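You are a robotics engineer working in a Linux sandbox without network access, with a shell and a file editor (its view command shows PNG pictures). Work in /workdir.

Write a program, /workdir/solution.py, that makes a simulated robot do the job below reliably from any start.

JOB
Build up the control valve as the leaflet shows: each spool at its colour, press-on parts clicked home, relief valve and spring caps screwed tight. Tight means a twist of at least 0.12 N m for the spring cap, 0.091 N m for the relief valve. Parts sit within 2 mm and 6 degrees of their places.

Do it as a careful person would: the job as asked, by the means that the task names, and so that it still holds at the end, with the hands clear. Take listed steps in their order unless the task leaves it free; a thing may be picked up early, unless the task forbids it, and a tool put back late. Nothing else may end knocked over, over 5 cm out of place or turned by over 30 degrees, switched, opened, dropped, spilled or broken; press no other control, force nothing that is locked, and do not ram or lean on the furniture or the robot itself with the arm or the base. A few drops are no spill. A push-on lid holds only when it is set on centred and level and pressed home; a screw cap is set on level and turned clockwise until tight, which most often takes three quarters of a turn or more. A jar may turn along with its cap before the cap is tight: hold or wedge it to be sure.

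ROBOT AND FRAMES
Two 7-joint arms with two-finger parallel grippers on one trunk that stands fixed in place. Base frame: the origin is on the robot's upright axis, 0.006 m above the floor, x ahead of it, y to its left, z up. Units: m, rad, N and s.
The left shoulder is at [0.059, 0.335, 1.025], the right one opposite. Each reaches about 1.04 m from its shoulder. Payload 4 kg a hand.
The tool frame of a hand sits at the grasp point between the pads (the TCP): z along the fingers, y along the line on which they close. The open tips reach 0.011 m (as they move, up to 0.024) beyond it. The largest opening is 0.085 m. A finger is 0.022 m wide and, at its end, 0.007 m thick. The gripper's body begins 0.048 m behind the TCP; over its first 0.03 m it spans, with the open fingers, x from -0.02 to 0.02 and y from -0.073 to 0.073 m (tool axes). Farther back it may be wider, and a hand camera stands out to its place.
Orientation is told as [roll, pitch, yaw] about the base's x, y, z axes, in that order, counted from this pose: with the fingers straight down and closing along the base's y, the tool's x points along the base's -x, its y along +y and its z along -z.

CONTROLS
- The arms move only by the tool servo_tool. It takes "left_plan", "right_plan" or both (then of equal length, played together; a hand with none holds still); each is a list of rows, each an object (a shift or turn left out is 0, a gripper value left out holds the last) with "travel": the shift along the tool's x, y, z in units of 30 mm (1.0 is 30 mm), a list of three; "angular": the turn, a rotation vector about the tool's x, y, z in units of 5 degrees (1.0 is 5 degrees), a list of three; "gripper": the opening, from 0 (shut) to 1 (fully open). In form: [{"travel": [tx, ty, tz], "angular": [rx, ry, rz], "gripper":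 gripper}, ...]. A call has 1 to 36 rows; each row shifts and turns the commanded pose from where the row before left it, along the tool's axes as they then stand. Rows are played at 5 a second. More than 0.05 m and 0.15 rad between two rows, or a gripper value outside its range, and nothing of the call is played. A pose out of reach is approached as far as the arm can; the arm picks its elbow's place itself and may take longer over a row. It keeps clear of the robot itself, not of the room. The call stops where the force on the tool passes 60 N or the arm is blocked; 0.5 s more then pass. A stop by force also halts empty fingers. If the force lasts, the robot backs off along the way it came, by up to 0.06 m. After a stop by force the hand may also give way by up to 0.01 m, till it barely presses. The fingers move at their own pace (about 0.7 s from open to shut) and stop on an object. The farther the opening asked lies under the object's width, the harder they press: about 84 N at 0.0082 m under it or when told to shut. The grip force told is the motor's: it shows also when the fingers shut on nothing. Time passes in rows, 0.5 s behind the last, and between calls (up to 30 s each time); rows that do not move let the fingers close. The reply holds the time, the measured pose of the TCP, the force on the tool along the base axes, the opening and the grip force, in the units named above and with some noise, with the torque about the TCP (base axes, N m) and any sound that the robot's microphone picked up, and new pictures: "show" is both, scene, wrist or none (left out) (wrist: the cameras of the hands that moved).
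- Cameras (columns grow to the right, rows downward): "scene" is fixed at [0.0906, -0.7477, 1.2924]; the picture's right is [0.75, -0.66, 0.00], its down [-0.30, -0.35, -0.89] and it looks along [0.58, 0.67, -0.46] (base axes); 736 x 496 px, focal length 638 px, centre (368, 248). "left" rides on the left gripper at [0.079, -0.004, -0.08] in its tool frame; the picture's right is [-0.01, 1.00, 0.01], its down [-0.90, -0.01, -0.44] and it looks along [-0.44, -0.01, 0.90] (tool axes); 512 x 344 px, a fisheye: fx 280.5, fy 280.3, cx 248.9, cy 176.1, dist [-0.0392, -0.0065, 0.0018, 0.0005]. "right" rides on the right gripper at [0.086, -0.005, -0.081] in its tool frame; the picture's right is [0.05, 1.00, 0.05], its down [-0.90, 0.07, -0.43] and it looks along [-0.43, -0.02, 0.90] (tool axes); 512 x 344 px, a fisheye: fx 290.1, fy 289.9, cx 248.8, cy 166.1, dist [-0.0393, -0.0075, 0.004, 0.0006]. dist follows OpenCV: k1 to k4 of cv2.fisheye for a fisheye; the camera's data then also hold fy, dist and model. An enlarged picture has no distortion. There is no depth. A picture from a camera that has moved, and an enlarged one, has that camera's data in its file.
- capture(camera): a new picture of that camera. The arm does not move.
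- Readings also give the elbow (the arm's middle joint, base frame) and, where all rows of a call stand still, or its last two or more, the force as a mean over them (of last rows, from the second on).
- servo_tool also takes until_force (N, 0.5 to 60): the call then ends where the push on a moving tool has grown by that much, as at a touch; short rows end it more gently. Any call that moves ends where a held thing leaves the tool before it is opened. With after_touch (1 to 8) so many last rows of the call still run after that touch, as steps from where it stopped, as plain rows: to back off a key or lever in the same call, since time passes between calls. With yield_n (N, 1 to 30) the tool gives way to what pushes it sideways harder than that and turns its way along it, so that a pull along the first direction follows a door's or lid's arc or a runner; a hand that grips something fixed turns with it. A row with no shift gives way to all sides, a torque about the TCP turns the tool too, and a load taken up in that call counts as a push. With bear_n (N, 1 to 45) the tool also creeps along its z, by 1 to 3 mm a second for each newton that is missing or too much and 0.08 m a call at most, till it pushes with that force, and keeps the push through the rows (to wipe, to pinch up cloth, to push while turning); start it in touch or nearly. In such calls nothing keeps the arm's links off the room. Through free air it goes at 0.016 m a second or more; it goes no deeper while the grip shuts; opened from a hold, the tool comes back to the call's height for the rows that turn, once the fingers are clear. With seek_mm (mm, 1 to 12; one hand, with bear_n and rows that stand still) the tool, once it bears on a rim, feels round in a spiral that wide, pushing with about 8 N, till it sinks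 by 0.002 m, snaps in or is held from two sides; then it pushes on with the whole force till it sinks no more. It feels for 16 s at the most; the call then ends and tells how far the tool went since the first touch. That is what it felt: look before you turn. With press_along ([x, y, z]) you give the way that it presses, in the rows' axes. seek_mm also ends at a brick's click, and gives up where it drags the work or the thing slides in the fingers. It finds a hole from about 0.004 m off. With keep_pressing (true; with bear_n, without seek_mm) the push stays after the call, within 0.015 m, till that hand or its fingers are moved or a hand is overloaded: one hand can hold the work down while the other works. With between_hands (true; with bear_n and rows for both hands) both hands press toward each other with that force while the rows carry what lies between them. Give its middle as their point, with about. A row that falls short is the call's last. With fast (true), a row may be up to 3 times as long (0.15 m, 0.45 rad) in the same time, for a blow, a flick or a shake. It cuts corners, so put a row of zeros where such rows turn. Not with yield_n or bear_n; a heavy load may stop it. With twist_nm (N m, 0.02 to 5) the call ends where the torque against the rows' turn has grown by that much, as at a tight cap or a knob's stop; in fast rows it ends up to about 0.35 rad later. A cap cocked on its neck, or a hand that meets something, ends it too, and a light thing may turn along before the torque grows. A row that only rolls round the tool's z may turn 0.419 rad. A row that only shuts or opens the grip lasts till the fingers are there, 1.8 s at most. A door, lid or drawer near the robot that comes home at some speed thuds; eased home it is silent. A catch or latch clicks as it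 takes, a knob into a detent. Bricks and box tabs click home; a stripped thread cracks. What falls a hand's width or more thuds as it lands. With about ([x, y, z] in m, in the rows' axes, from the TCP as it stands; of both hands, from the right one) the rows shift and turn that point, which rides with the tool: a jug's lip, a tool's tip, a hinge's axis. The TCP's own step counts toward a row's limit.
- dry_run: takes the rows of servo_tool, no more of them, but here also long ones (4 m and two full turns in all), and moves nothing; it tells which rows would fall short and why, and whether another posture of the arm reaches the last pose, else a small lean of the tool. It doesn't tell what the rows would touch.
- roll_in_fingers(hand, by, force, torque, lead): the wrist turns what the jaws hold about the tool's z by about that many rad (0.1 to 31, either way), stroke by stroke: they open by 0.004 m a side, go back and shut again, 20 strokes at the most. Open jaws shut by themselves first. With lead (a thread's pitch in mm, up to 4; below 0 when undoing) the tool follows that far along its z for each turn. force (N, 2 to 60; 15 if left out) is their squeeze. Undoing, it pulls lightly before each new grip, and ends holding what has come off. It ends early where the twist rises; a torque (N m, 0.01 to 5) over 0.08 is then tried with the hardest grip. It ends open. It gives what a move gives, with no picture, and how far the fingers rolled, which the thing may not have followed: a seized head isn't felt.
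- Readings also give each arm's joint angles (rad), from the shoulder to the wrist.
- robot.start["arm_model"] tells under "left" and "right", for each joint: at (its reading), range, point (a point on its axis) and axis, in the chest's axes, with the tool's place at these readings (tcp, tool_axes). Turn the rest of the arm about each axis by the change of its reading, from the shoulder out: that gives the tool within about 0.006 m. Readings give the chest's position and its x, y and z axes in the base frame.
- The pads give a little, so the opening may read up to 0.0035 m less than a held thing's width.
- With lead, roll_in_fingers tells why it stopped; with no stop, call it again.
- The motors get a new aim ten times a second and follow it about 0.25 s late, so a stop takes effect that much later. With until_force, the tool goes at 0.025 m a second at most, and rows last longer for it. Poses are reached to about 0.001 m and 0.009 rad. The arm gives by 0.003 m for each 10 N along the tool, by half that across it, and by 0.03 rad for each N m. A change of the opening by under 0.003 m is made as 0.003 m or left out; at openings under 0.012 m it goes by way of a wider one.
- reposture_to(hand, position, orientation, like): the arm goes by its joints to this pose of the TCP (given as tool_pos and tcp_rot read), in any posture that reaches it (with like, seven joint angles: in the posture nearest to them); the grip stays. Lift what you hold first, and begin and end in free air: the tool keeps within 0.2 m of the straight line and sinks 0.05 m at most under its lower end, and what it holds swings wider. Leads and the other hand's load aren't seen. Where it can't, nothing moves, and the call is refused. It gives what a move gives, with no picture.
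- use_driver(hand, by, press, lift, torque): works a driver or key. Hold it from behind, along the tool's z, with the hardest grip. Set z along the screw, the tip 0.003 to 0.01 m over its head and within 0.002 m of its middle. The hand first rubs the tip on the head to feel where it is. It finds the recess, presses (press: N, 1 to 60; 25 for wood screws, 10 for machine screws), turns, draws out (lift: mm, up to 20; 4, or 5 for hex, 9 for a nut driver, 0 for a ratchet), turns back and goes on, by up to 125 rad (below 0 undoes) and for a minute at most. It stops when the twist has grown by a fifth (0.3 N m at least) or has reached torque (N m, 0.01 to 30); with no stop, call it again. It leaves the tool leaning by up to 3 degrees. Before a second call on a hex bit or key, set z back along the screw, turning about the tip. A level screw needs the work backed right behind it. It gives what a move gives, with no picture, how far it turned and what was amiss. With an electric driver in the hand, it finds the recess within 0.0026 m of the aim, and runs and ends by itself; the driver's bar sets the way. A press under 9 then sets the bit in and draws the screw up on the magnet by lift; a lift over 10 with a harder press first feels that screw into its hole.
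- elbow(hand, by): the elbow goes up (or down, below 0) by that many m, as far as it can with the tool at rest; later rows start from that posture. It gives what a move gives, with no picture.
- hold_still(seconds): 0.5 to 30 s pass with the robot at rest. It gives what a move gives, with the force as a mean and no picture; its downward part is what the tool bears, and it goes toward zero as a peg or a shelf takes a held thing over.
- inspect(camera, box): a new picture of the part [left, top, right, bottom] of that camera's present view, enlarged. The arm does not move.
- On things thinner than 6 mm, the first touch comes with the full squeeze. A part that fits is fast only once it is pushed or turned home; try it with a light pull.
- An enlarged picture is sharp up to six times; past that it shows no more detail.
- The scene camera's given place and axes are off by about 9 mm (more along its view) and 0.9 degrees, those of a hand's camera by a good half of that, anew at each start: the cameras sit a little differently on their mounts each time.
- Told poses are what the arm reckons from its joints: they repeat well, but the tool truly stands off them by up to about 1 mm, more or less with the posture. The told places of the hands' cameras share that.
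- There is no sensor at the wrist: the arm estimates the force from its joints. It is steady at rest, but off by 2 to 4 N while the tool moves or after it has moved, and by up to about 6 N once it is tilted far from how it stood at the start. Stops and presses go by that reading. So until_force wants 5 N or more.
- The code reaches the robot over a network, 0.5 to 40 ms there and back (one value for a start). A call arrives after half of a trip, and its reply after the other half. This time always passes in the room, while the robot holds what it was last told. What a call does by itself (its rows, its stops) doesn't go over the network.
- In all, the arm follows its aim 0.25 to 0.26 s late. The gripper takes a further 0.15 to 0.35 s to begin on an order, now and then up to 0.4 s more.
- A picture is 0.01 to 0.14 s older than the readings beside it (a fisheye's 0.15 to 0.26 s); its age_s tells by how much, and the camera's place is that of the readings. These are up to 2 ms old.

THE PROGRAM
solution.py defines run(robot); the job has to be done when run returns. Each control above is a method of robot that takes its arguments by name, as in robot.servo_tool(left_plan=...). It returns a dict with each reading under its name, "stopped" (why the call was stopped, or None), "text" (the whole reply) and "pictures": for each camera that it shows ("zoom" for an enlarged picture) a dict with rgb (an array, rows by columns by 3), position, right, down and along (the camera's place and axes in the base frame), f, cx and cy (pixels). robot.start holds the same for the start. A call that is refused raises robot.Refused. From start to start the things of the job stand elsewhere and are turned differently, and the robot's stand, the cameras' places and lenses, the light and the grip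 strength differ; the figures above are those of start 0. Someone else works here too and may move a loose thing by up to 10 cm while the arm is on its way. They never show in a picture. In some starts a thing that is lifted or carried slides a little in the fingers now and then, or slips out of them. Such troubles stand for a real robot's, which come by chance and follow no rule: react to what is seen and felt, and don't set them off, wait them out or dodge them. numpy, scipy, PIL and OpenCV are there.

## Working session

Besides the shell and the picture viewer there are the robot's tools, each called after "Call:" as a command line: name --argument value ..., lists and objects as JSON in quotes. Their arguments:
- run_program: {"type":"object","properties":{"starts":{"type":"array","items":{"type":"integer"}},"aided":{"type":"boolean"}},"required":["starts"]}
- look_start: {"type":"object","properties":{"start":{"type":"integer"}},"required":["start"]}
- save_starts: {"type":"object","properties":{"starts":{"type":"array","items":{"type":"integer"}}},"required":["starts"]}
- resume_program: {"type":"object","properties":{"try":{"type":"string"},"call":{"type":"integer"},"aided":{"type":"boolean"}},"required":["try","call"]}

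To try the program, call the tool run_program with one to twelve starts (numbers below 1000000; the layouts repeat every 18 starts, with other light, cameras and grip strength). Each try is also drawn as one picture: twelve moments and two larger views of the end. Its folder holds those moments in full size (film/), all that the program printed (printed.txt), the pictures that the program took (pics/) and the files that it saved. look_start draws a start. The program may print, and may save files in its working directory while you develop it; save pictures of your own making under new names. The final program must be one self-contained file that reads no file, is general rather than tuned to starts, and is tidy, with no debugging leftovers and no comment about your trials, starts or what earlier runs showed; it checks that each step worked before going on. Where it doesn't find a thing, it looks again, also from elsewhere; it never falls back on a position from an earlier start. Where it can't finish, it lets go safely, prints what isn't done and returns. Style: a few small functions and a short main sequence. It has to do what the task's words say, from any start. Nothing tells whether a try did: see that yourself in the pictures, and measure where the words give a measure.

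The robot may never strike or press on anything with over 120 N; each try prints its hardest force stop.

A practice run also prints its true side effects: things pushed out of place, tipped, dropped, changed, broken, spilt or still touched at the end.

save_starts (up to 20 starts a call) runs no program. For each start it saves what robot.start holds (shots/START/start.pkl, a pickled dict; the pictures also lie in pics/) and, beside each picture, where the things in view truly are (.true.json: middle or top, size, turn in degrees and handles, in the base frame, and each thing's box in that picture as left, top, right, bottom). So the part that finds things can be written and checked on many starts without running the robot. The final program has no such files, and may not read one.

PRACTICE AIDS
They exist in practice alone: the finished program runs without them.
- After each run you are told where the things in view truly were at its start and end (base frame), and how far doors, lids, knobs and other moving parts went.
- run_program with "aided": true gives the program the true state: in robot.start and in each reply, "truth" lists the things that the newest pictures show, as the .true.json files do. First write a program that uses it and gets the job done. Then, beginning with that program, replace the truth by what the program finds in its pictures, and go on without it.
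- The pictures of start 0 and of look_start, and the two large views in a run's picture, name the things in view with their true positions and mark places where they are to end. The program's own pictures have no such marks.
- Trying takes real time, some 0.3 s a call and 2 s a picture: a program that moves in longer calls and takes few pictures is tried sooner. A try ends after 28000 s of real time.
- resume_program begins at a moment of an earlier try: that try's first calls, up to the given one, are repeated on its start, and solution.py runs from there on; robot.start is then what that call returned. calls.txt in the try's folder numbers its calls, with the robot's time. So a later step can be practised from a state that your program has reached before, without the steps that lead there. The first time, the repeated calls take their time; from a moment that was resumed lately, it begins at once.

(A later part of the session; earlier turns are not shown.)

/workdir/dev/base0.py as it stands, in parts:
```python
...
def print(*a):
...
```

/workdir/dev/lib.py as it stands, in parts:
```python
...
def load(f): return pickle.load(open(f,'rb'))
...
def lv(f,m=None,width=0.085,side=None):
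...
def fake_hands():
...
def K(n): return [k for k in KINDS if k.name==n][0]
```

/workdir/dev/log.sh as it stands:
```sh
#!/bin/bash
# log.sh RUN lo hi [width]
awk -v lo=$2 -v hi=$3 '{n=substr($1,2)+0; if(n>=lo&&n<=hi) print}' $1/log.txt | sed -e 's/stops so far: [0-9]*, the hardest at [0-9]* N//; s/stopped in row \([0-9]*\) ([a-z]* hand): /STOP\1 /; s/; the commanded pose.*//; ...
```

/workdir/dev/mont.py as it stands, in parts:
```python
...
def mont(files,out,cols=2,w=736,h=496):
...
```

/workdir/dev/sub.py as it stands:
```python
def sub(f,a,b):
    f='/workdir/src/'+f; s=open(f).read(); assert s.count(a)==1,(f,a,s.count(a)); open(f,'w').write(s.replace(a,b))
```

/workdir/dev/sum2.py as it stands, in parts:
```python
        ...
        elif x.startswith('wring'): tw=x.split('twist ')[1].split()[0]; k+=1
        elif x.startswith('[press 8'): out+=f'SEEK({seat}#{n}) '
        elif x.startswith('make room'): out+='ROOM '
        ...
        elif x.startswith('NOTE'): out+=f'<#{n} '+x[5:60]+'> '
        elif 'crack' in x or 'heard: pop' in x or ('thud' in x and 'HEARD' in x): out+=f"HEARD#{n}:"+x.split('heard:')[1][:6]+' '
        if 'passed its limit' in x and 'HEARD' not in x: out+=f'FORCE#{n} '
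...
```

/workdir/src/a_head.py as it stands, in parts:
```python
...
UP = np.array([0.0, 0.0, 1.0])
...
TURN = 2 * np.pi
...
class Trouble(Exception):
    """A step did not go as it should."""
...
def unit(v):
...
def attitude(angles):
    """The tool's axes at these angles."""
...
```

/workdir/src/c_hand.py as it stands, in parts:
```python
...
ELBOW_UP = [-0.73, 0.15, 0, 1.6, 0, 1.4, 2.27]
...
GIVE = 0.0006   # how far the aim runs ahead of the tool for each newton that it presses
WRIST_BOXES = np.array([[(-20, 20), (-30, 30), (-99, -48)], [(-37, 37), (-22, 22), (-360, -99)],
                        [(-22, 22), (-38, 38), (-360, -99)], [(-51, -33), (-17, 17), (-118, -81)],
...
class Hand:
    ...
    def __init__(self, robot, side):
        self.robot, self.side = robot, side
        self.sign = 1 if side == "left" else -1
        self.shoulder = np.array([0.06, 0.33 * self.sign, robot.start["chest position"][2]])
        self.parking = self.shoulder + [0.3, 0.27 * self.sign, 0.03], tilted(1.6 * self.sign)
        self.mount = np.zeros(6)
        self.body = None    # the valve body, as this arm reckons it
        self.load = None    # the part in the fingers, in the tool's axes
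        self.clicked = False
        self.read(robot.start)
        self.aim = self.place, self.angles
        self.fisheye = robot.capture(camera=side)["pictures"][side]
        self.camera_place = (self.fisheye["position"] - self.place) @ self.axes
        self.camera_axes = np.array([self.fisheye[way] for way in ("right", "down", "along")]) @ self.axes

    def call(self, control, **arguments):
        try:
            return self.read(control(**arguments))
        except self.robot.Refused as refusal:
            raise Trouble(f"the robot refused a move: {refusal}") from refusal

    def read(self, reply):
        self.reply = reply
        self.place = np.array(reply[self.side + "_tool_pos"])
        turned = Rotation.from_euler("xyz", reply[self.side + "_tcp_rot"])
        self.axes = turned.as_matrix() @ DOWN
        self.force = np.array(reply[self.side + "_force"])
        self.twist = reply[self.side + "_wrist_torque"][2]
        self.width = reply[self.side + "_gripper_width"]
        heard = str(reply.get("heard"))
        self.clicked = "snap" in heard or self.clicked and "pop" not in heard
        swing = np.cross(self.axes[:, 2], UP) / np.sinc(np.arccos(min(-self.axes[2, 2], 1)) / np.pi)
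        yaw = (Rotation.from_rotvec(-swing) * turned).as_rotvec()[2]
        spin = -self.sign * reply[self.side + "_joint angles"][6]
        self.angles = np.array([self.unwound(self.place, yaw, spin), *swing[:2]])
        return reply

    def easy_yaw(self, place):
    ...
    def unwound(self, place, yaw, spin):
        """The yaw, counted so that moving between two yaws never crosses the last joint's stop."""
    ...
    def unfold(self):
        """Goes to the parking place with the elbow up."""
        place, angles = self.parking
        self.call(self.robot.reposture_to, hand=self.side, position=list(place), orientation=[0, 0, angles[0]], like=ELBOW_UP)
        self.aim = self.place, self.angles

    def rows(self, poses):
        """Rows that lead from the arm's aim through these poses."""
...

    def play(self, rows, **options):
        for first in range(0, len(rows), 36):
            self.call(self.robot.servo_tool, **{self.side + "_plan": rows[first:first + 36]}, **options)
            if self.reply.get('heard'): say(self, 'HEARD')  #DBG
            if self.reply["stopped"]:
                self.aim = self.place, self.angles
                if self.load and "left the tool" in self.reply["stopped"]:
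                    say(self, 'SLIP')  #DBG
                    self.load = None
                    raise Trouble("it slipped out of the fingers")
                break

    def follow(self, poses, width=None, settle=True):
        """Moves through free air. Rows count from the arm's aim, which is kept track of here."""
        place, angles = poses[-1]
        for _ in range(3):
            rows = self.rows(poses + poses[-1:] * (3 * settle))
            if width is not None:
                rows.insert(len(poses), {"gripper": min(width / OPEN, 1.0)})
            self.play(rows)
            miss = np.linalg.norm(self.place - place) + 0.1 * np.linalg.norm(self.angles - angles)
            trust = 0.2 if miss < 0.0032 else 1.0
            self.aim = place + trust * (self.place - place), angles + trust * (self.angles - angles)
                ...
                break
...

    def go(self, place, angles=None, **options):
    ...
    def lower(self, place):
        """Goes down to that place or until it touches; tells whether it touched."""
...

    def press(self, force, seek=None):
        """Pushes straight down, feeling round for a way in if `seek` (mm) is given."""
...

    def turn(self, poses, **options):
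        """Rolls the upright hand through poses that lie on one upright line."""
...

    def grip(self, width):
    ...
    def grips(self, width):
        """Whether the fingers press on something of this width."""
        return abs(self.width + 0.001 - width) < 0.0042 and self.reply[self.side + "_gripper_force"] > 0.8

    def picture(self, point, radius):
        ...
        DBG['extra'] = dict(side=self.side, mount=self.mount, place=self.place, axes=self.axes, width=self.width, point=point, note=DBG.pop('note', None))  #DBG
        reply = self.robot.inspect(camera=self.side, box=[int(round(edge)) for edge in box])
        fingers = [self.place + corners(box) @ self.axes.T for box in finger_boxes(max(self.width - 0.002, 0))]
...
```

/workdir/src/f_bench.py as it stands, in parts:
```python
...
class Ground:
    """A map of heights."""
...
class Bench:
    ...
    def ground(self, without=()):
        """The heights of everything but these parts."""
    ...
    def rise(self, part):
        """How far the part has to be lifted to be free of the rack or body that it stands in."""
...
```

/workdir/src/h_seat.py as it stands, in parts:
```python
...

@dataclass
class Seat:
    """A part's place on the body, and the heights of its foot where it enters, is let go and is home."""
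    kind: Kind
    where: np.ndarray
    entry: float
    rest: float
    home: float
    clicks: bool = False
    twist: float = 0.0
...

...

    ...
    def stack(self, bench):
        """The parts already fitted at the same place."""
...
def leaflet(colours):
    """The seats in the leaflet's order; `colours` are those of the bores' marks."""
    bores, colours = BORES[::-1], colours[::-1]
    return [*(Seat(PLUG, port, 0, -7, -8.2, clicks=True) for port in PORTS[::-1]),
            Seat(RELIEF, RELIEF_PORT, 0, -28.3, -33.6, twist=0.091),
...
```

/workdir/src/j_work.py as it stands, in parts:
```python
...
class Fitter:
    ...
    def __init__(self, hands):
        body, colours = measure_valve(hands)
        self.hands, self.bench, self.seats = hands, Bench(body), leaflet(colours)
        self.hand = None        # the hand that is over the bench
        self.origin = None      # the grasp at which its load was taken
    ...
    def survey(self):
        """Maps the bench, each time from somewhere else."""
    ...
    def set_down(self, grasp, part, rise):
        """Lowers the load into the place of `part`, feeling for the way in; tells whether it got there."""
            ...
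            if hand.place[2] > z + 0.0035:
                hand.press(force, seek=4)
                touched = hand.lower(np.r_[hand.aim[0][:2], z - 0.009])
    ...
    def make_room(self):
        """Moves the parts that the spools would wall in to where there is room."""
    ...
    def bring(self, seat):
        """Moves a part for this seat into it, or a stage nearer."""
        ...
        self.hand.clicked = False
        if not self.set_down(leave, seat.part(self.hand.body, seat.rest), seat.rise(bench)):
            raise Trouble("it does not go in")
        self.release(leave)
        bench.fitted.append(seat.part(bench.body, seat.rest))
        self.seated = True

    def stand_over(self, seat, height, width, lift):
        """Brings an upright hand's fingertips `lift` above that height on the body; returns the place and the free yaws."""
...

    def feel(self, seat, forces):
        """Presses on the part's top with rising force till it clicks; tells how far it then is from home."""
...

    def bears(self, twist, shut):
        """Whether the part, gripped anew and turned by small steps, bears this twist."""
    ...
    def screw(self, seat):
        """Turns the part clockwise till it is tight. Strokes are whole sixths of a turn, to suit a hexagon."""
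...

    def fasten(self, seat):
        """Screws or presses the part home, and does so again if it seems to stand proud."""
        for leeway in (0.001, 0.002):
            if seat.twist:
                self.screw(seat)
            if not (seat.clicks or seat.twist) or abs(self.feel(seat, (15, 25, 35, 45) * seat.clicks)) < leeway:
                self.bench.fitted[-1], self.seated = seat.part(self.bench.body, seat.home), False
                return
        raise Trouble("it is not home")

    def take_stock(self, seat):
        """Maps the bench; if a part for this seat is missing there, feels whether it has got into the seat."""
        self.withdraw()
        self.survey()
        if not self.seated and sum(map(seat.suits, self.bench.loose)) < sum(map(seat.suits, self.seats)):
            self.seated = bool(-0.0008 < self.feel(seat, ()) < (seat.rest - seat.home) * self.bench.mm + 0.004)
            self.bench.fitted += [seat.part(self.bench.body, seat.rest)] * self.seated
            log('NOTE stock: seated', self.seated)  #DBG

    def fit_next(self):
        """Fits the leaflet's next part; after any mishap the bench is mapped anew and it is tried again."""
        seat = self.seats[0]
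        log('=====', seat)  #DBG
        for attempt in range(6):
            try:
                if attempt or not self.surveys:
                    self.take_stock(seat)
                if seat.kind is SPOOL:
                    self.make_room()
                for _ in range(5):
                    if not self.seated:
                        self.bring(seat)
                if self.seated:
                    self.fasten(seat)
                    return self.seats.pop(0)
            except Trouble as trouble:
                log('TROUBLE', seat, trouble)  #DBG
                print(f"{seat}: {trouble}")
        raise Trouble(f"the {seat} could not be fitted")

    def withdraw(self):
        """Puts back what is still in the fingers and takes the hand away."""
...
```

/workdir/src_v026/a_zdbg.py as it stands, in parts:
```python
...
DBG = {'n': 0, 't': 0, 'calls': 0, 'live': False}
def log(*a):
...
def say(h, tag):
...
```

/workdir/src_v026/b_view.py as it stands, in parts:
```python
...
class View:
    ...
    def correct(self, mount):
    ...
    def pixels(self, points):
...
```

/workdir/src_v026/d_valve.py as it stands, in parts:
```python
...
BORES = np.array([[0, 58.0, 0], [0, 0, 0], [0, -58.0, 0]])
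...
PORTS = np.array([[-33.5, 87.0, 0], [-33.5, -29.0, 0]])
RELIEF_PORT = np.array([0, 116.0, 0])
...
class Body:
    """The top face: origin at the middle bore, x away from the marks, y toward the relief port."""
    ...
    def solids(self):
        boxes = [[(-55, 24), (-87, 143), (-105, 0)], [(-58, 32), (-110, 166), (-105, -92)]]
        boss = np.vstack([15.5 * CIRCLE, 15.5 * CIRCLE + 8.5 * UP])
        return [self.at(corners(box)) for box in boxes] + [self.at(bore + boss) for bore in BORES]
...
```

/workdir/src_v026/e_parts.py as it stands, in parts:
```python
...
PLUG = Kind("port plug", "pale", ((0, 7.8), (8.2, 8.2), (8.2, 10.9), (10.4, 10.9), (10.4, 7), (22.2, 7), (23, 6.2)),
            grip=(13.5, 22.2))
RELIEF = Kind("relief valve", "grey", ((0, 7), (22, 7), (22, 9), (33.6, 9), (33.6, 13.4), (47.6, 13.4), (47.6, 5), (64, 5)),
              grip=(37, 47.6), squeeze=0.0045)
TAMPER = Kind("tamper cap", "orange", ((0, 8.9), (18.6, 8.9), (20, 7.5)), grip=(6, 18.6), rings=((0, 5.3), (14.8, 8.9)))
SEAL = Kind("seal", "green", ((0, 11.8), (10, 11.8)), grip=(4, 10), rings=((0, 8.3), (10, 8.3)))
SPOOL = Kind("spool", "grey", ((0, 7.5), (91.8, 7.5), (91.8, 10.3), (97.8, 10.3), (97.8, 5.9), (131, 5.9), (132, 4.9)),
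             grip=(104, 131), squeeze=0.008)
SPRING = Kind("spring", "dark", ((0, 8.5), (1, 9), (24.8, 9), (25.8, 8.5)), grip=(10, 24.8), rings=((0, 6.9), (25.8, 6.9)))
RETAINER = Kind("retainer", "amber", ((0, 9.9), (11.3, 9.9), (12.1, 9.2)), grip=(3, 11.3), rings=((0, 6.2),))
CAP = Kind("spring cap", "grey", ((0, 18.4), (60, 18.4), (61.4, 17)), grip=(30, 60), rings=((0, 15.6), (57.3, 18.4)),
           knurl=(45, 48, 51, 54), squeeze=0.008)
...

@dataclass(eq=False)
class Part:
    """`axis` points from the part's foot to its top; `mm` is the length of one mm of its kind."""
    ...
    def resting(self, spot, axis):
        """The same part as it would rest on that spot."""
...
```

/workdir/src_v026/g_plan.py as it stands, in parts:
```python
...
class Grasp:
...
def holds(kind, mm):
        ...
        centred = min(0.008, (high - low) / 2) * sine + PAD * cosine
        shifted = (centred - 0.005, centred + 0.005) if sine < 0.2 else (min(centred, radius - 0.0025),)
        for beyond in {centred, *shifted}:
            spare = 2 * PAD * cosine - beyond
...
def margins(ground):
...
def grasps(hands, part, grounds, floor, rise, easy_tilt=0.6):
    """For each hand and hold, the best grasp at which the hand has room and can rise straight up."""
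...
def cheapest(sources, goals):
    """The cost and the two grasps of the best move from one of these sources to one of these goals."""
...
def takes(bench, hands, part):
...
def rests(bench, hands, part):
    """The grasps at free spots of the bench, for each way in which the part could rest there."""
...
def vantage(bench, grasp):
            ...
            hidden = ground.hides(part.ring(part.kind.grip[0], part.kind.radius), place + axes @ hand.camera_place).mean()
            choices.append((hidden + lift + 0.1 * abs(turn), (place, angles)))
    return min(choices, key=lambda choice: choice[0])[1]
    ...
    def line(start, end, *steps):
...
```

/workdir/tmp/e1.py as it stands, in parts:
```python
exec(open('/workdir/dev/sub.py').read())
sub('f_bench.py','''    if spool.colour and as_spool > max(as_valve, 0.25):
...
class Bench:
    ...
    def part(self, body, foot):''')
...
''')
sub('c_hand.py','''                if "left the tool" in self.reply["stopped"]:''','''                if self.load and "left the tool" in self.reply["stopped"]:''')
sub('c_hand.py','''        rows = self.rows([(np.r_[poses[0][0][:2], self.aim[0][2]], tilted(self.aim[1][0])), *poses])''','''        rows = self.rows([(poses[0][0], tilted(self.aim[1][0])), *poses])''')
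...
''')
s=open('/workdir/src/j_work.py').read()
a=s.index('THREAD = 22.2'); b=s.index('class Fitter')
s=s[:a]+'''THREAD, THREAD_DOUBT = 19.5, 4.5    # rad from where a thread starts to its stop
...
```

```bash
cd /workdir; cat >> dev/lib.py <<'EOF'
def run_bench(d,k=0):
    D=load(f'{d}/bench{k}.pkl'); B=Bench(Body(*D['body'])); B.top=D['top']; B.blocks=D['blocks']; B.fixed=Ground(B.table,B.blocks); B.scenery=Ground(D['scenery'])
    B.loose=[Part(K(n),m,a,B.mm,c) for n,m,a,c in D['loose']]; S=leaflet(['red','yellow','blue']); n=len(S)-D['left']
    B.fitted=[s.part(B.body,s.home) for s in S[:n]]; return B,S[n:]
def height_pic(B):
    im=cv2.applyColorMap(np.uint8(255*np.sqrt((B.ground().heights-B.table).clip(0,0.27)/0.27)),cv2.COLORMAP_JET); im[~B.top]//=2; return im[::-1,::-1]
EOF
python3 - <<'EOF'
exec(open('/workdir/dev/lib.py').read())
B,S=run_bench('/workdir/runs/028_start59',1); H=fake_hands(); seat=S[0]
leaves = grasps(H, seat.part(B.body, seat.rest), margins(B.ground(seat.stack(B))), 0, seat.rise(B), 0.35)
print(B.body,len(leaves),[(p.middle,len(takes(B,H,p))) for p in B.loose if p.kind is PLUG], seat.rise(B))
fs=[f for f in sorted(glob.glob('/workdir/runs/028_start59/c0*.pkl')) if (load(f).get('note') or [0])[0]=='survey']
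mont([height_pic(B),fs[5][:-3]+'png',glob.glob('/workdir/runs/028_start59/film/*')[0]],'/workdir/tmp/m.png',3,520,380)
EOF
```

```text
Body(origin=array([0.6459, 0.0818, 0.8543]), yaw=np.float64(0.15369631024800334), mm=np.float64(0.0009996792954548336)) 89 [(array([0.564 , 0.1695, 0.7608]), 19)] 0.01999776128279683
```

View /workdir/tmp/m.png

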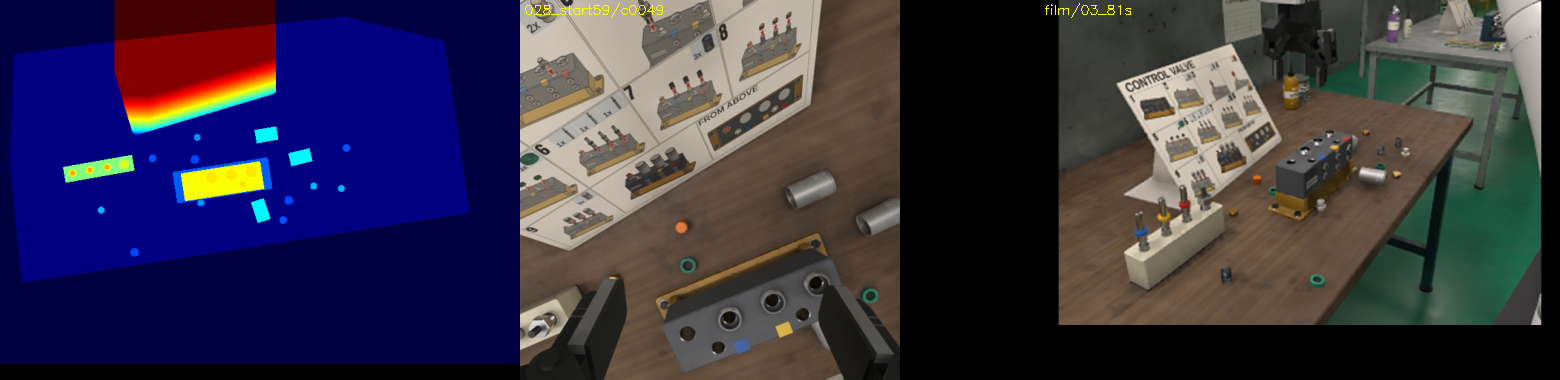

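```bash
cd /workdir; python3 - <<'EOF'
exec(open('/workdir/dev/lib.py').read())
B,S=run_bench('/workdir/runs/028_start59',1); H=fake_hands(); seat=S[0]
p=[p for p in B.loose if p.kind is PLUG][0]
loc=Rotation.from_euler('z',-B.body.yaw).apply(p.middle-B.body.origin)/B.mm; print(loc)
for (h,hold),g in takes(B,H,p).items(): print(h.side,round(np.degrees(hold.lean)),round(g.yaw%TURN,2),round(np.degrees(g.tilt)),round(g.fall*1000,1),round(g.cost,1),end=' | ')
R=rests(B,H,p); print()
for r in R: print(sorted({(h.side[0],round(np.degrees(g.tilt))) for (h,_),g in r.items() if abs(g.tilt)>0.5 and not g.fall}))
leaves = grasps(H, seat.part(B.body, seat.rest), margins(B.ground(seat.stack(B))), 0, seat.rise(B), 0.35)
print(cheapest([takes(B,H,p)],[leaves])[0])
EOF
dev/log.sh runs/028_start59 70 100 220 | grep -v "identify\|slot"
```

```text
[-67.483   99.2487 -93.5   ]
right -40 0.26 -40 0 6.1 | right -35 0.26 -35 0 5.9 | right -30 0.26 -30 0 5.7 | left -30 0.26 -30 0 5.5 | right -25 0.26 -25 0 5.5 | left -25 0.26 -25 0 5.4 | right -20 0.26 -20 0 5.4 | left -20 0.26 -20 0 5.2 | right 20 3.4 20 0 5.0 | left 20 3.4 20 0 5.1 | right 25 3.4 25 0 5.2 | left 25 3.4 25 0 5.4 | right 30 3.4 30 0 5.4 | left 30 3.4 30 0 5.7 | right 35 3.4 35 0 5.7 | right 40 3.4 40 0 6.0 | right 45 3.4 45 0 6.4 | right 50 3.4 50 0 6.7 | right 55 3.4 55 0 7.1 | 
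[('l', -40), ('l', -35), ('l', -30), ('l', 30), ('l', 35), ('l', 40), ('l', 45), ('l', 50), ('l', 55), ('l', 60), ('r', -40), ('r', -35), ('r', -30), ('r', 30), ('r', 35), ('r', 40), ('r', 45), ('r', 50), ('r', 55), ('r', 60)]
[('l', -40), ('l', -35), ('l', -30), ('l', 30), ('l', 35), ('l', 40), ('l', 45), ('l', 50), ('l', 55), ('l', 60), ('r', -40), ('r', -35), ('r', -30), ('r', 30), ('r', 35), ('r', 40), ('r', 45), ('r', 50), ('r', 55), ('r', 60)]
[('l', -40), ('l', -35), ('l', -30), ('l', 30), ('l', 35), ('l', 40), ('l', 45), ('l', 50), ('l', 55), ('l', 60), ('r', -40), ('r', -35), ('r', -30), ('r', 30), ('r', 35), ('r', 40), ('r', 45), ('r', 50), ('r', 55), ('r', 60)]
[('l', -40), ('l', -35), ('l', -30), ('l', 30), ('l', 35), ('l', 40), ('l', 45), ('l', 50), ('l', 55), ('l', 60), ('r', -40), ('r', -35), ('r', -30), ('r', 30), ('r', 35), ('r', 40), ('r', 45), ('r', 50), ('r', 55), ('r', 60)]
[('l', 45), ('l', 50), ('l', 55), ('l', 60), ('r', -40), ('r', -35), ('r', -30), ('r', 30), ('r', 35), ('r', 40), ('r', 45), ('r', 50), ('r', 55), ('r', 60)]
[('l', -40), ('l', -35), ('l', -30), ('l', 30), ('l', 35), ('l', 40), ('l', 45), ('l', 50), ('l', 55), ('l', 60), ('r', -40), ('r', -35), ('r', -30), ('r', 30), ('r', 35), ('r', 40), ('r', 45), ('r', 50), ('r', 55), ('r', 60)]
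6.825631019176907
#70 156s [lower 0.8872] r p=[0.6179 0.0478 0.8947] a=[3.4 0. -0. ] F=[0.1 0.7 1.3] Tz=0.09 w=0.0 gf=37.8 STOP5 force
#71 158s [HEARD] r p=[0.618 0.0475 0.8933] a=[3.398 0.004 -0.006] F=[-4.2 -3.9 15.5] Tz=0.1 w=0.0 gf=37.6 heard: snap
#71 158s [press 15 None] r p=[0.618 0.0475 0.8933] a=[3.398 0.004 -0.006] F=[-4.2 -3.9 15.5] Tz=0.1 w=0.0 gf=37.6 heard: snap
#71 158s felt 0.1 clicked True
#71 158s ===== port plug
#71 158s MOVE port plug right cost 6.7 lean 20 hc 0.7 | [0.564 0.17 0.761] ax [0. 0. 1.] yaw 3.40 tilt 20 c 4.9 fall 0 open 8 | [0.599 0.163 0.859] ax [0. 0. 1.] yaw 3.67 tilt 20 c 1.8 fall 0 open 16
#72 165s [follow miss 3.4] r p=[0.5212 0.126 0.9056] a=[1.8 -0.337 -0.081] F=[0.5 -1.7 -1.2] Tz=0.16 w=0.0221 gf=0.0
#74 167s seen [2.125 -0.625 0. ] [0. 0. 1.] ('port plug', [0.565, 0.17, 0.761], [0.749, 0.772], 0, 41.0)
#74 167s TROUBLE port plug no hand can take it there
#75 176s [follow miss 4.5] r p=[0.3626 -0.6011 1.0575] a=[4.688 -0. -0.002] F=[-0.1 1.1 -3. ] Tz=0.16 w=0.0221 gf=0.1
#94 210s rack [0.6107 1.7453 0.662 0.464 ]
#94 210s BENCH [1, 1, 1, 3, 3, 3, 3, 3] [('spring cap', array([-0.9, -0.3, 0. ])), ('spring cap', array([0.2, -1. , 0. ])), ('spring cap', array([0.2, -1. , 0. ]))]
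#94 210s MOVE port plug right cost 6.8 lean 20 hc 0.7 | [0.564 0.17 0.761] ax [0. 0. 1.] yaw 3.40 tilt 20 c 5.0 fall 0 open 8 | [0.599 0.163 0.859] ax [0. 0. 1.] yaw 3.93 tilt 20 c 1.8 fall 0 open 16
#95 226s [follow miss 3.3] r p=[0.5269 0.129 0.8875] a=[1.796 -0.343 -0.079] F=[-0.5 -1.4 -0.1] Tz=-0.02 w=0.0216 gf=0.0
#97 228s seen [2.125 -0.125 0. ] [0. 0. 1.] ('port plug', [0.565, 0.17, 0.761], [0.749, 0.772], 0, 41.0)
#97 228s TROUBLE port plug no hand can take it there
```

```bash
cd /workdir; python3 - <<'EOF'
exec(open('/workdir/dev/lib.py').read())
ims=[]
for d,n in (('028_start59',74),('028_start59',9)):
    d='/workdir/runs/'+d; D=load(d+'/bench0.pkl'); v=lv(f'{d}/c{n:04d}.pkl'); b=Body(*D['cal'][v.side][:3])
    im=cv2.resize(v.rgb[...,::-1],None,fx=1,fy=1).copy()
    for s in b.solids()[:2]:
        px=v.pixels(s)
        for i,j in itertools.combinations(range(8),2):
            if bin(i^j).count('1')==1: cv2.line(im,tuple(np.int32(px[i])),tuple(np.int32(px[j])),(255,0,255),1)
    ims.append(im); print(im.shape)
mont(ims,'/workdir/tmp/m.png',2,700,700)
EOF
```

```text
(512, 512, 3)Traceback (most recent call last):
  File "<stdin>", line 4, in <module>
  File "<string>", line 11, in lv
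  File "<string>", line 6, in load
FileNotFoundError: [Errno 2] No such file or directory: '/workdir/runs/028_start59/c0009.pkl'
```

View /workdir/tmp/m.png

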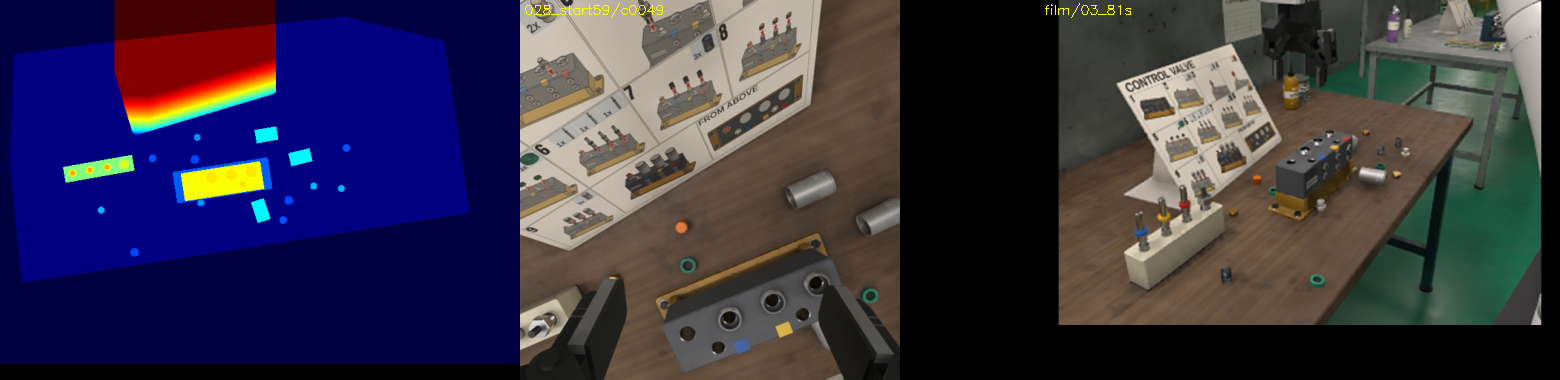

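```bash
cd /workdir; cat > tmp/t20.py <<'EOF'
exec(open('/workdir/dev/lib.py').read())
ims=[]
d='/workdir/runs/028_start59'; fs=sorted(glob.glob(d+'/c0*.pkl')); D=load(d+'/bench0.pkl')
for f in (d+'/c0074.pkl',fs[2]):
    v=lv(f); b=Body(*D['cal'][v.side][:3]); v.correct(D['cal'][v.side][3])
    im=v.rgb[...,::-1].copy()
    for s in b.solids()[:2]:
        px=v.pixels(s)
        for i,j in itertools.combinations(range(8),2):
            if bin(i^j).count('1')==1: cv2.line(im,tuple(np.int32(px[i])),tuple(np.int32(px[j])),(255,0,255),1)
    ims.append(im)
mont(ims,'/workdir/tmp/m.png',2,600,600)
EOF
python3 tmp/t20.py
```

```text
(no output)
```

View /workdir/tmp/m.png

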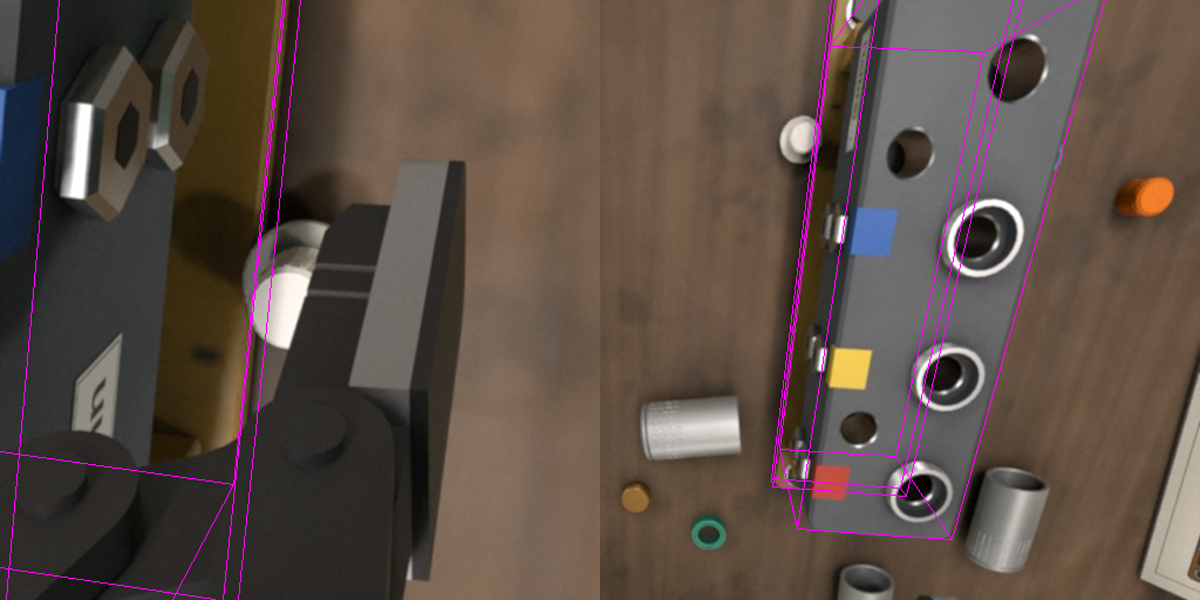

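```bash
cd /workdir; grep -n "entry\|clicked" src/*.py; cat > tmp/e2.py <<'EOF'
exec(open('/workdir/dev/sub.py').read())
sub('d_valve.py','''        boxes = [[(-55, 24), (-87, 143), (-105, 0)], [(-58, 32), (-110, 166), (-105, -92)]]
''','''        """The block, its base plate, the fittings on its front and the bosses on its top."""
        boxes = [[(-50, 24), (-87, 143), (-105, 0)], [(-55, 32), (-110, 166), (-105, -92)]]
        boxes += [[(-56, -50), (y - 15, y + 15), (-105, 0)] for y in BORES[:, 1]]
''')
sub('g_plan.py','''        shifted = (centred - 0.005, centred + 0.005) if sine < 0.2 else (min(centred, radius - 0.0025),)
''','''        shifted = centred + np.array([-0.007, -0.005, 0.005, 0.007]) if sine < 0.2 else \\
            np.minimum(centred, [radius - 0.0025, max(radius - 0.0055, 0.004)])
''')
sub('g_plan.py','''            choices.append((hidden + lift + 0.1 * abs(turn), (place, angles)))''','''            aside = abs((part.middle - place) @ axes[:, 1])
            choices.append((hidden + min(20 * aside, 0.6) + lift + 0.1 * abs(turn), (place, angles)))''')
sub('c_hand.py','''        self.clicked = False
''','''        self.clicks = 0     # how many parts it has heard snap home, less those heard to pop loose
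''')
sub('c_hand.py','''        heard = str(reply.get("heard"))
        self.clicked = "snap" in heard or self.clicked and "pop" not in heard
''','''        self.pinching = reply[self.side + "_gripper_force"] > 0.5
''')
sub('c_hand.py','''        try:
            return self.read(control(**arguments))
        except self.robot.Refused as refusal:
            raise Trouble(f"the robot refused a move: {refusal}") from refusal
''','''        try:
            reply = control(**arguments)
        except self.robot.Refused as refusal:
            raise Trouble(f"the robot refused: {refusal}") from refusal
        heard = str(reply.get("heard"))
        self.clicks += heard.count("snap") - heard.count("pop")
        if reply.get('heard'): log('[HEARD] heard:', heard, self.side, list(arguments))  #DBG
        return reply
''')
sub('c_hand.py','''        self.angles = np.array([self.unwound(self.place, yaw, spin), *swing[:2]])
        return reply
''','''        self.angles = np.array([self.unwound(self.place, yaw, spin), *swing[:2]])
''')
sub('c_hand.py','''        self.call(self.robot.reposture_to, hand=self.side, position=list(place), orientation=[0, 0, angles[0]], like=ELBOW_UP)
''','''        self.read(self.call(self.robot.reposture_to, hand=self.side, position=list(place),
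                            orientation=[0, 0, angles[0]], like=ELBOW_UP))
''')
s=open('/workdir/src/c_hand.py').read()
a=s.index('    def play('); b=s.index('    def follow(')
s=s[:a]+'''    def play(self, rows, **options):
        """Plays the rows up to any stop, and makes sure that the load is still there."""
        for first in range(0, len(rows), 36):
            self.read(self.call(self.robot.servo_tool, **{self.side + "_plan": rows[first:first + 36]}, **options))
            if self.stopped:
                self.aim = self.place, self.angles
                break
        if self.load and not self.pinching:
            say(self, 'SLIP')  #DBG
            load, self.load = self.load, None
            self.grip(max(self.width - 0.003, 0.002))
            self.load = load if self.pinching and self.width > 0.003 else None
            raise Trouble("it came loose in the fingers" if self.load else "it slipped out of the fingers")

'''+s[b:]
s=s.replace('self.reply["stopped"]','self.stopped').replace('        self.reply = reply\n','        self.reply = reply  #DBG\n        self.stopped = bool(reply["stopped"])\n')
open('/workdir/src/c_hand.py','w').write(s)
sub('c_hand.py','''        touched = bool(self.stopped)
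        self.aim = np.r_[place[:2], self.place[2]] if touched else place, angles
        say(self, f'lower {place[2]:.4f}')  #DBG
        return touched
''','''        self.aim = np.r_[place[:2], self.place[2]] if self.stopped else place, angles
        say(self, f'lower {place[2]:.4f}')  #DBG
        return self.stopped
''')
s=open('/workdir/src/c_hand.py').read()
a=s.index('    def press('); b=s.index('    def turn(')
s=s[:a]+'''    def press(self, force):
        """Pushes straight down. The aim leans toward the shoulder, since the arm spreads as it gives."""
        angles, along = self.aim[1], unit(SPREAD * unit((self.shoulder - self.place) * [1, 1, 0]) - UP)
        self.play([{}] * 8, bear_n=force, press_along=list(along @ self.axes))
        if not self.stopped:
            self.aim = self.place + along * GIVE * max(self.force[2], 0), angles
        say(self, f'press {force}')  #DBG

    def seek(self, force):
        """Feels round for a way down, and then lets the arm relax."""
        self.play([{}] * 8, bear_n=force, press_along=list(-UP @ self.axes), seek_mm=4)
        self.aim = self.place - GIVE * self.force, self.angles
        say(self, f'seek {force}')  #DBG

'''+s[b:]
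open('/workdir/src/c_hand.py','w').write(s)
sub('c_hand.py','''        return abs(self.width + 0.001 - width) < 0.0042 and self.reply[self.side + "_gripper_force"] > 0.8
''','''        return self.pinching and width - 0.007 < self.width < width + 0.0032
''')
sub('c_hand.py','''        reply = self.robot.inspect(camera=self.side, box=[int(round(edge)) for edge in box])''','''        reply = self.call(self.robot.inspect, camera=self.side, box=[int(round(edge)) for edge in box])''')
sub('c_hand.py','''WRIST_BOXES = ''','''SPREAD = 0.25   # how far the tool would slide outward meanwhile, as a share of that
WRIST_BOXES = ''')
EOF
python3 tmp/e2.py; python3 - <<'EOF'
import pickle
S=pickle.load(open('/workdir/shots/0/start.pkl','rb')); print(S.keys())
EOF
grep -h -A2 "press 8 4\|press 15 4" runs/02[68]*/log.txt | sed -e 's/stops so far: [0-9]*, the hardest at [0-9]* N//; s/stopped in row.*/STOP/; s/the [a-z]* tool went since the first touch/went/; s/  */ /g' | grep -v "^--" | cut -c1-175 | head -48; grep -h "follow miss" runs/02[68]*/log.txt | awk '{print $5}' | tr -d ']' | sort -n | tail -12 | tr '\n' ' '
```

```text
src/c_hand.py:64:        self.clicked = False
src/c_hand.py:86:        self.clicked = "snap" in heard or self.clicked and "pop" not in heard
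src/h_seat.py:8:    entry: float
src/j_work.py:135:        self.hand.clicked = False
src/j_work.py:156:        clicked = self.hand and self.hand.clicked
src/j_work.py:159:        hand.clicked = clicked
src/j_work.py:162:            if not hand.clicked:
src/j_work.py:164:        log(f'felt {(hand.place[2] - place[2]) * 1000:.1f} clicked', hand.clicked)  #DBG
src/j_work.py:165:        hand.clicked = False
dict_keys(['stopped', 'text', 't', 'left_tool_pos', 'left_tcp_rot', 'left_force', 'left_wrist_torque', 'left_gripper_width', 'left_gripper_force', 'left_joint angles', 'left_elbow', 'right_tool_pos', 'right_tcp_rot', 'right_force', 'right_wrist_torque', 'right_gripper_width', 'right_gripper_force', 'right_joint angles', 'right_elbow', 'chest position', 'chest axes', 'pictures', 'arm_model'])
#153 317s [press 8 4] r p=[0.556 0.0032 0.8953] a=[ 4.714 0.014 -0.021] F=[0. 1.6 1.2] Tz=0.0 w=0.0179 gf=24.5 went: [-0.0007, -0.0005, 0.0003] STOP
#154 318s [HEARD] r p=[0.5557 0.0036 0.8944] a=[ 4.714 0.012 -0.016] F=[-0.1 0.3 -1.2] Tz=0.0 w=0.0179 gf=24.1 heard: snap STOP
#154 318s [lower 0.8859] r p=[0.5557 0.0036 0.8944] a=[ 4.714 0.012 -0.016] F=[-0.1 0.3 -1.2] Tz=0.0 w=0.0179 gf=24.1 heard: snap STOP
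#606 1275s [press 8 4] r p=[ 0.5597 -0.0711 0.9141] a=[ 1.593 0.534 -0.001] F=[2.4 5.4 7.6] Tz=0.14 w=0.0371 gf=49.2 went: [0.0001, -0.0001, -0.0002]
#607 1277s [lower 0.9039] r p=[ 0.5597 -0.0711 0.9141] a=[1.595 0.534 0. ] F=[0.6 1.5 0.6] Tz=0.2 w=0.0371 gf=49.3 STOP
#607 1277s set down 1.2 True
#284 571s [press 8 4] l p=[ 0.5798 -0.1322 0.8869] a=[ 2.356 -0.064 -0.062] F=[ 0.4 0.6 -0.3] Tz=0.01 w=0.0112 gf=57.8
#285 572s [lower 0.8714] l p=[ 0.5794 -0.1323 0.8805] a=[ 2.356 -0.066 -0.063] F=[0.1 0. 0. ] Tz=0.01 w=0.0112 gf=57.4 STOP
#285 572s set down 0.1 True
#251 515s [press 8 4] l p=[ 0.6252 -0.1891 0.8961] a=[ 2.353 -0.245 -0.246] F=[ 0.5 0.5 -1.2] Tz=0.13 w=0.0117 gf=35.2
#252 516s [lower 0.8806] l p=[ 0.6252 -0.1891 0.89 ] a=[ 2.353 -0.246 -0.247] F=[ 0.4 1.9 -0.5] Tz=0.05 w=0.0117 gf=35.2 STOP
#252 516s set down 0.4 True
#266 549s [press 8 4] l p=[ 0.6284 -0.1334 0.8983] a=[ 2.358 -0.188 -0.192] F=[ 0.5 -0.1 -0.6] Tz=0.13 w=0.0117 gf=36.2 went: [-0.001, 0.0001, -0.0792]
#267 551s [lower 0.8813] l p=[ 0.6282 -0.1333 0.8905] a=[ 2.356 -0.189 -0.192] F=[0.8 0.3 0.2] Tz=0.18 w=0.0117 gf=36.1 STOP
#267 551s set down 0.2 True
#542 1122s [press 8 4] r p=[ 0.6357 -0.0901 0.9036] a=[ 1.567 0.527 -0.008] F=[1.4 1.6 1.7] Tz=-0.04 w=0.0347 gf=38.7 went: [-0.0006, -0.0024, -0.0023] STOP
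#543 1124s [lower 0.8932] r p=[ 0.6357 -0.0901 0.9036] a=[ 1.566 0.527 -0.007] F=[1.5 1.7 1.5] Tz=-0.06 w=0.0347 gf=39.3 STOP
#543 1124s set down 1.4 True
#163 371s [press 8 4] r p=[0.6543 0.0276 0.8752] a=[ 3.931 0.077 -0.077] F=[-2.6 0.3 2.3] Tz=0.18 w=0.016 gf=21.9 went: [-0.0007, -0.0006, -0.0001] STOP
#164 372s [lower 0.8666] r p=[0.6544 0.0277 0.875 ] a=[ 3.93 0.076 -0.075] F=[-2.7 0. 3. ] Tz=0.11 w=0.016 gf=21.6 STOP
#164 372s set down -0.6 True
#255 562s [press 8 4] l p=[ 0.6641 -0.1296 0.8827] a=[ 2.359 -0.182 -0.188] F=[-0.6 -0.1 -1.6] Tz=0.04 w=0.0106 gf=62.0
#256 563s [lower 0.8692] l p=[ 0.6642 -0.1296 0.8798] a=[ 2.359 -0.182 -0.188] F=[-0.9 0. 0.1] Tz=0.14 w=0.0106 gf=62.5 STOP
#256 563s set down 1.6 True
#265 585s [press 8 4] l p=[ 0.6257 -0.0019 0.9031] a=[ 2.358 -0.068 -0.058] F=[ 0.3 1. -1.1] Tz=0.2 w=0.012 gf=43.2 went: [-0.0007, -0.0014, -0.08]
#266 587s [lower 0.8785] l p=[ 0.6258 -0.0021 0.8887] a=[ 2.358 -0.067 -0.057] F=[-0.5 0.9 2. ] Tz=0.21 w=0.012 gf=44.2 STOP
#266 587s set down 1.2 True
#280 620s [press 8 4] l p=[0.6124 0.0539 0.9021] a=[ 2.353 0.002 -0.005] F=[-1. -0.5 1.3] Tz=0.23 w=0.012 gf=44.4 went: [-0.0006, -0.0016, -0.0793]
#281 622s [lower 0.8773] l p=[0.6125 0.0543 0.8879] a=[ 2.354 0.001 -0.006] F=[-0.4 -1.3 2.2] Tz=0.16 w=0.012 gf=44.1 STOP
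#281 622s set down 1.6 True
#272 583s [press 8 4] l p=[0.5861 0.0334 0.9119] a=[ 2.359 -0.062 -0.061] F=[-0.2 1.3 -0.1] Tz=0.18 w=0.0127 gf=42.5
#273 585s [lower 0.8855] l p=[0.5858 0.0335 0.8948] a=[ 2.359 -0.062 -0.061] F=[-1.2 -0.4 -1. ] Tz=0.18 w=0.0127 gf=41.9 STOP
#273 585s set down 0.3 True
#156 350s [press 8 4] l p=[0.6473 0.0004 0.8754] a=[ 3.13 -0.02 -0.107] F=[10.1 -9.7 5.8] Tz=0.13 w=0.0168 gf=12.9 went: [-0.0014, 0.0007, -0.0025]
#157 351s [lower 0.8679] l p=[0.6472 0.0004 0.8753] a=[ 3.13 -0.022 -0.11 ] F=[ 7.9 -8.6 10.2] Tz=0.12 w=0.0168 gf=13.5
#157 351s set down -1.6 False
#238 508s [press 8 4] l p=[ 0.6379 -0.164 0.8861] a=[ 2.355 -0.187 -0.18 ] F=[-0.9 -0.3 -0.9] Tz=0.2 w=0.0112 gf=48.7 went: [0.0001, -0.0002, -0.0795]
#239 509s [lower 0.8706] l p=[ 0.638 -0.1639 0.8793] a=[ 2.355 -0.189 -0.182] F=[-1.5 -0.3 0.3] Tz=0.17 w=0.0112 gf=48.1 STOP
#239 509s set down -0.3 True
#228 480s [press 8 4] r p=[ 0.6218 -0.1594 0.9107] a=[ 3.915 0.226 -0.245] F=[0.5 0. 0.8] Tz=0.36 w=0.0124 gf=54.0 went: [-0.002, -0.0008, -0.0801]
#229 482s [lower 0.8872] r p=[ 0.6228 -0.1589 0.8949] a=[ 3.913 0.226 -0.245] F=[1.2 3.2 3.1] Tz=0.16 w=0.0124 gf=53.1 STOP
#229 482s set down -1.3 True
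6.0 6.3 6.3 6.7 7.0 7.1 7.5 7.6 7.8 9.3 9.5 48.0 
```

```bash
cd /workdir; cat > tmp/e3.py <<'EOF'
exec(open('/workdir/dev/sub.py').read())
sub('c_hand.py','press_along=list(along @ self.axes))','press_along=list(along @ attitude(angles)))')
sub('c_hand.py','''        """Feels round for a way down, and then lets the arm relax."""
        self.play([{}] * 8, bear_n=force, press_along=list(-UP @ self.axes), seek_mm=4)
        self.aim = self.place - GIVE * self.force, self.angles
''','''        """Feels round for a way down."""
        self.play([{}] * 8, bear_n=force, press_along=list(-UP @ attitude(self.aim[1])), seek_mm=4)
        self.aim = self.place - UP * GIVE * max(self.force[2], 0), self.angles
''')
sub('h_seat.py','''    """A part's place on the body, and the heights of its foot where it enters, is let go and is home."""
    kind: Kind
    where: np.ndarray
    entry: float
    rest: float
    home: float
''','''    """A part's place on the body: the heights of its foot where it is let go and is home, and of the top there then."""
    kind: Kind
    where: np.ndarray
    rest: float
    home: float
    top: float
''')
s=open('/workdir/src/h_seat.py').read()
a=s.index('    return [*(Seat(PLUG')
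s=s[:a]+'''    return [*(Seat(PLUG, port, -7, -8.2, 14.8, clicks=True) for port in PORTS[::-1]),
            Seat(RELIEF, RELIEF_PORT, -28.3, -33.6, 30.4, twist=0.091),
            Seat(TAMPER, RELIEF_PORT, 15.3, 14.1, 34.1, clicks=True),
            *(Seat(SEAL, bore, 7, 0, 10, clicks=True) for bore in bores),
            *(Seat(SPOOL, bore, -81.8, -81.8, 50.2, colour=colour) for bore, colour in zip(bores, colours)),
            *(Seat(SPRING, bore, 16, 16, 50.2) for bore in bores),
            *(Seat(RETAINER, bore, 43.2, 42, 54.1, clicks=True) for bore in bores),
            *(Seat(CAP, bore, 5.7, 0.3, 61.7, twist=0.12) for bore in bores[[1, 0, 2]])]


'''
open('/workdir/src/h_seat.py','w').write(s)
sub('j_work.py','hand.press(force, seek=4)','hand.seek(force)')
sub('j_work.py','''        self.hand.clicked = False
        if not self.set_down(leave, seat.part(self.hand.body, seat.rest), seat.rise(bench)):
            raise Trouble("it does not go in")
''','''        if not self.set_down(leave, seat.part(self.hand.body, seat.rest), seat.rise(bench)):
            raise Trouble("it does not go in")
        if seat.twist and self.click_owing(seat):
            raise Trouble("it has knocked a part under it loose")
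''')
s=open('/workdir/src/j_work.py').read()
a=s.index('    def feel('); b=s.index('    def bears(')
s=s[:a]+'''    def click_owing(self, seat):
        """Whether fewer parts have been heard to click home and stay there than are due with this one."""
        return sum(hand.clicks for hand in self.hands) < sum(other.clicks for other in {seat, *self.done})

    def feel(self, seat, forces=(15, 25, 35, 45)):
        """Touches the top, and presses with rising force while a click is owing; tells how far it is from home."""
        place, _ = self.stand_over(seat, seat.top, 0, 0.015)
        hand, above = self.hand, self.hand.aim
        hand.lower(place - 0.006 * UP)
        for force in forces:
            if self.click_owing(seat) and hand.place[2] > place[2] - 0.003:
                hand.press(force)
        proud = hand.place[2] - place[2]
        hand.go(*above, settle=False)
        log(f'felt {proud * 1000:.1f} clicked', not self.click_owing(seat))  #DBG
        return proud

'''+s[b:]
a=s.index('    def fasten('); b=s.index('    def withdraw(')
s=s[:a]+'''    def fasten(self, seat):
        """Screws or presses the part home, and does so again if it stands proud or has not clicked."""
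        for leeway in (0.001, 0.0015, 0.002):
            if seat.twist:
                self.screw(seat)
            proud = self.feel(seat) if seat.clicks or seat.twist or self.click_owing(seat) else 0
            if abs(proud) < leeway and not self.click_owing(seat):
                return
            if proud < -0.003:
                self.note_fitted(None)
                raise Trouble("it is not in its seat")
        raise Trouble("it is not home")

    def note_fitted(self, resting):
        """Notes the parts that are done, and the seat, if any, in which a part rests unfastened."""
        body, self.seated = self.bench.body, bool(resting)
        self.bench.fitted = [seat.part(body, seat.home) for seat in self.done]
        self.bench.fitted += [resting.part(body, resting.rest)] if resting else []

    def take_stock(self, seat):
        """Maps the bench, presses home what came loose, and feels whether a missing part has got into its seat."""
        self.withdraw()
        self.survey()
        for under in [other for other in self.done if (other.where == seat.where).all()][-1:]:
            if self.click_owing(under) and not self.seated:
                self.feel(under)
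        if not self.seated and sum(map(seat.suits, self.bench.loose)) < sum(map(seat.suits, self.seats)):
            if -0.0008 < self.feel(seat, ()) < (seat.rest - seat.home) * self.bench.mm + 0.004:
                self.note_fitted(seat)
            log('NOTE stock: seated', self.seated)  #DBG

    def fit_next(self):
        """Fits the leaflet's next part; after any mishap the bench is mapped anew and it is tried again."""
        seat = self.seats[0]
        log('=====', seat)  #DBG
        for attempt in range(6):
            try:
                if attempt or not self.surveys:
                    self.take_stock(seat)
                if seat.kind is SPOOL:
                    self.make_room()
                for _ in range(5):
                    if not self.seated:
                        self.bring(seat)
                if self.seated:
                    self.fasten(seat)
                    self.done.append(self.seats.pop(0))
                    return self.note_fitted(None)
            except Trouble as trouble:
                log('TROUBLE', seat, trouble)  #DBG
                print(f"{seat}: {trouble}")
        raise Trouble(f"the {seat} could not be fitted")

'''+s[b:]
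open('/workdir/src/j_work.py','w').write(s)
sub('j_work.py','''        bench.fitted.append(seat.part(bench.body, seat.rest))
        self.seated = True
''','''        self.note_fitted(seat)
''')
sub('j_work.py','''        self.hands, self.bench, self.seats = hands, Bench(body), leaflet(colours)
''','''        self.hands, self.bench = hands, Bench(body)
        self.seats, self.done = leaflet(colours), []
''')
sub('h_seat.py','@dataclass\nclass Seat','@dataclass(eq=False)\nclass Seat')
EOF
python3 tmp/e3.py; dev/build.sh; sed -i "s/x.startswith('\[press 8')/x.startswith('[seek 8')/; s/'crack' in x or 'heard: pop' in x or ('thud' in x and 'HEARD' in x)/'HEARD' in x and re.search('crack|pop|thud',x)/" dev/sum2.py
```

```text
(no output)
```

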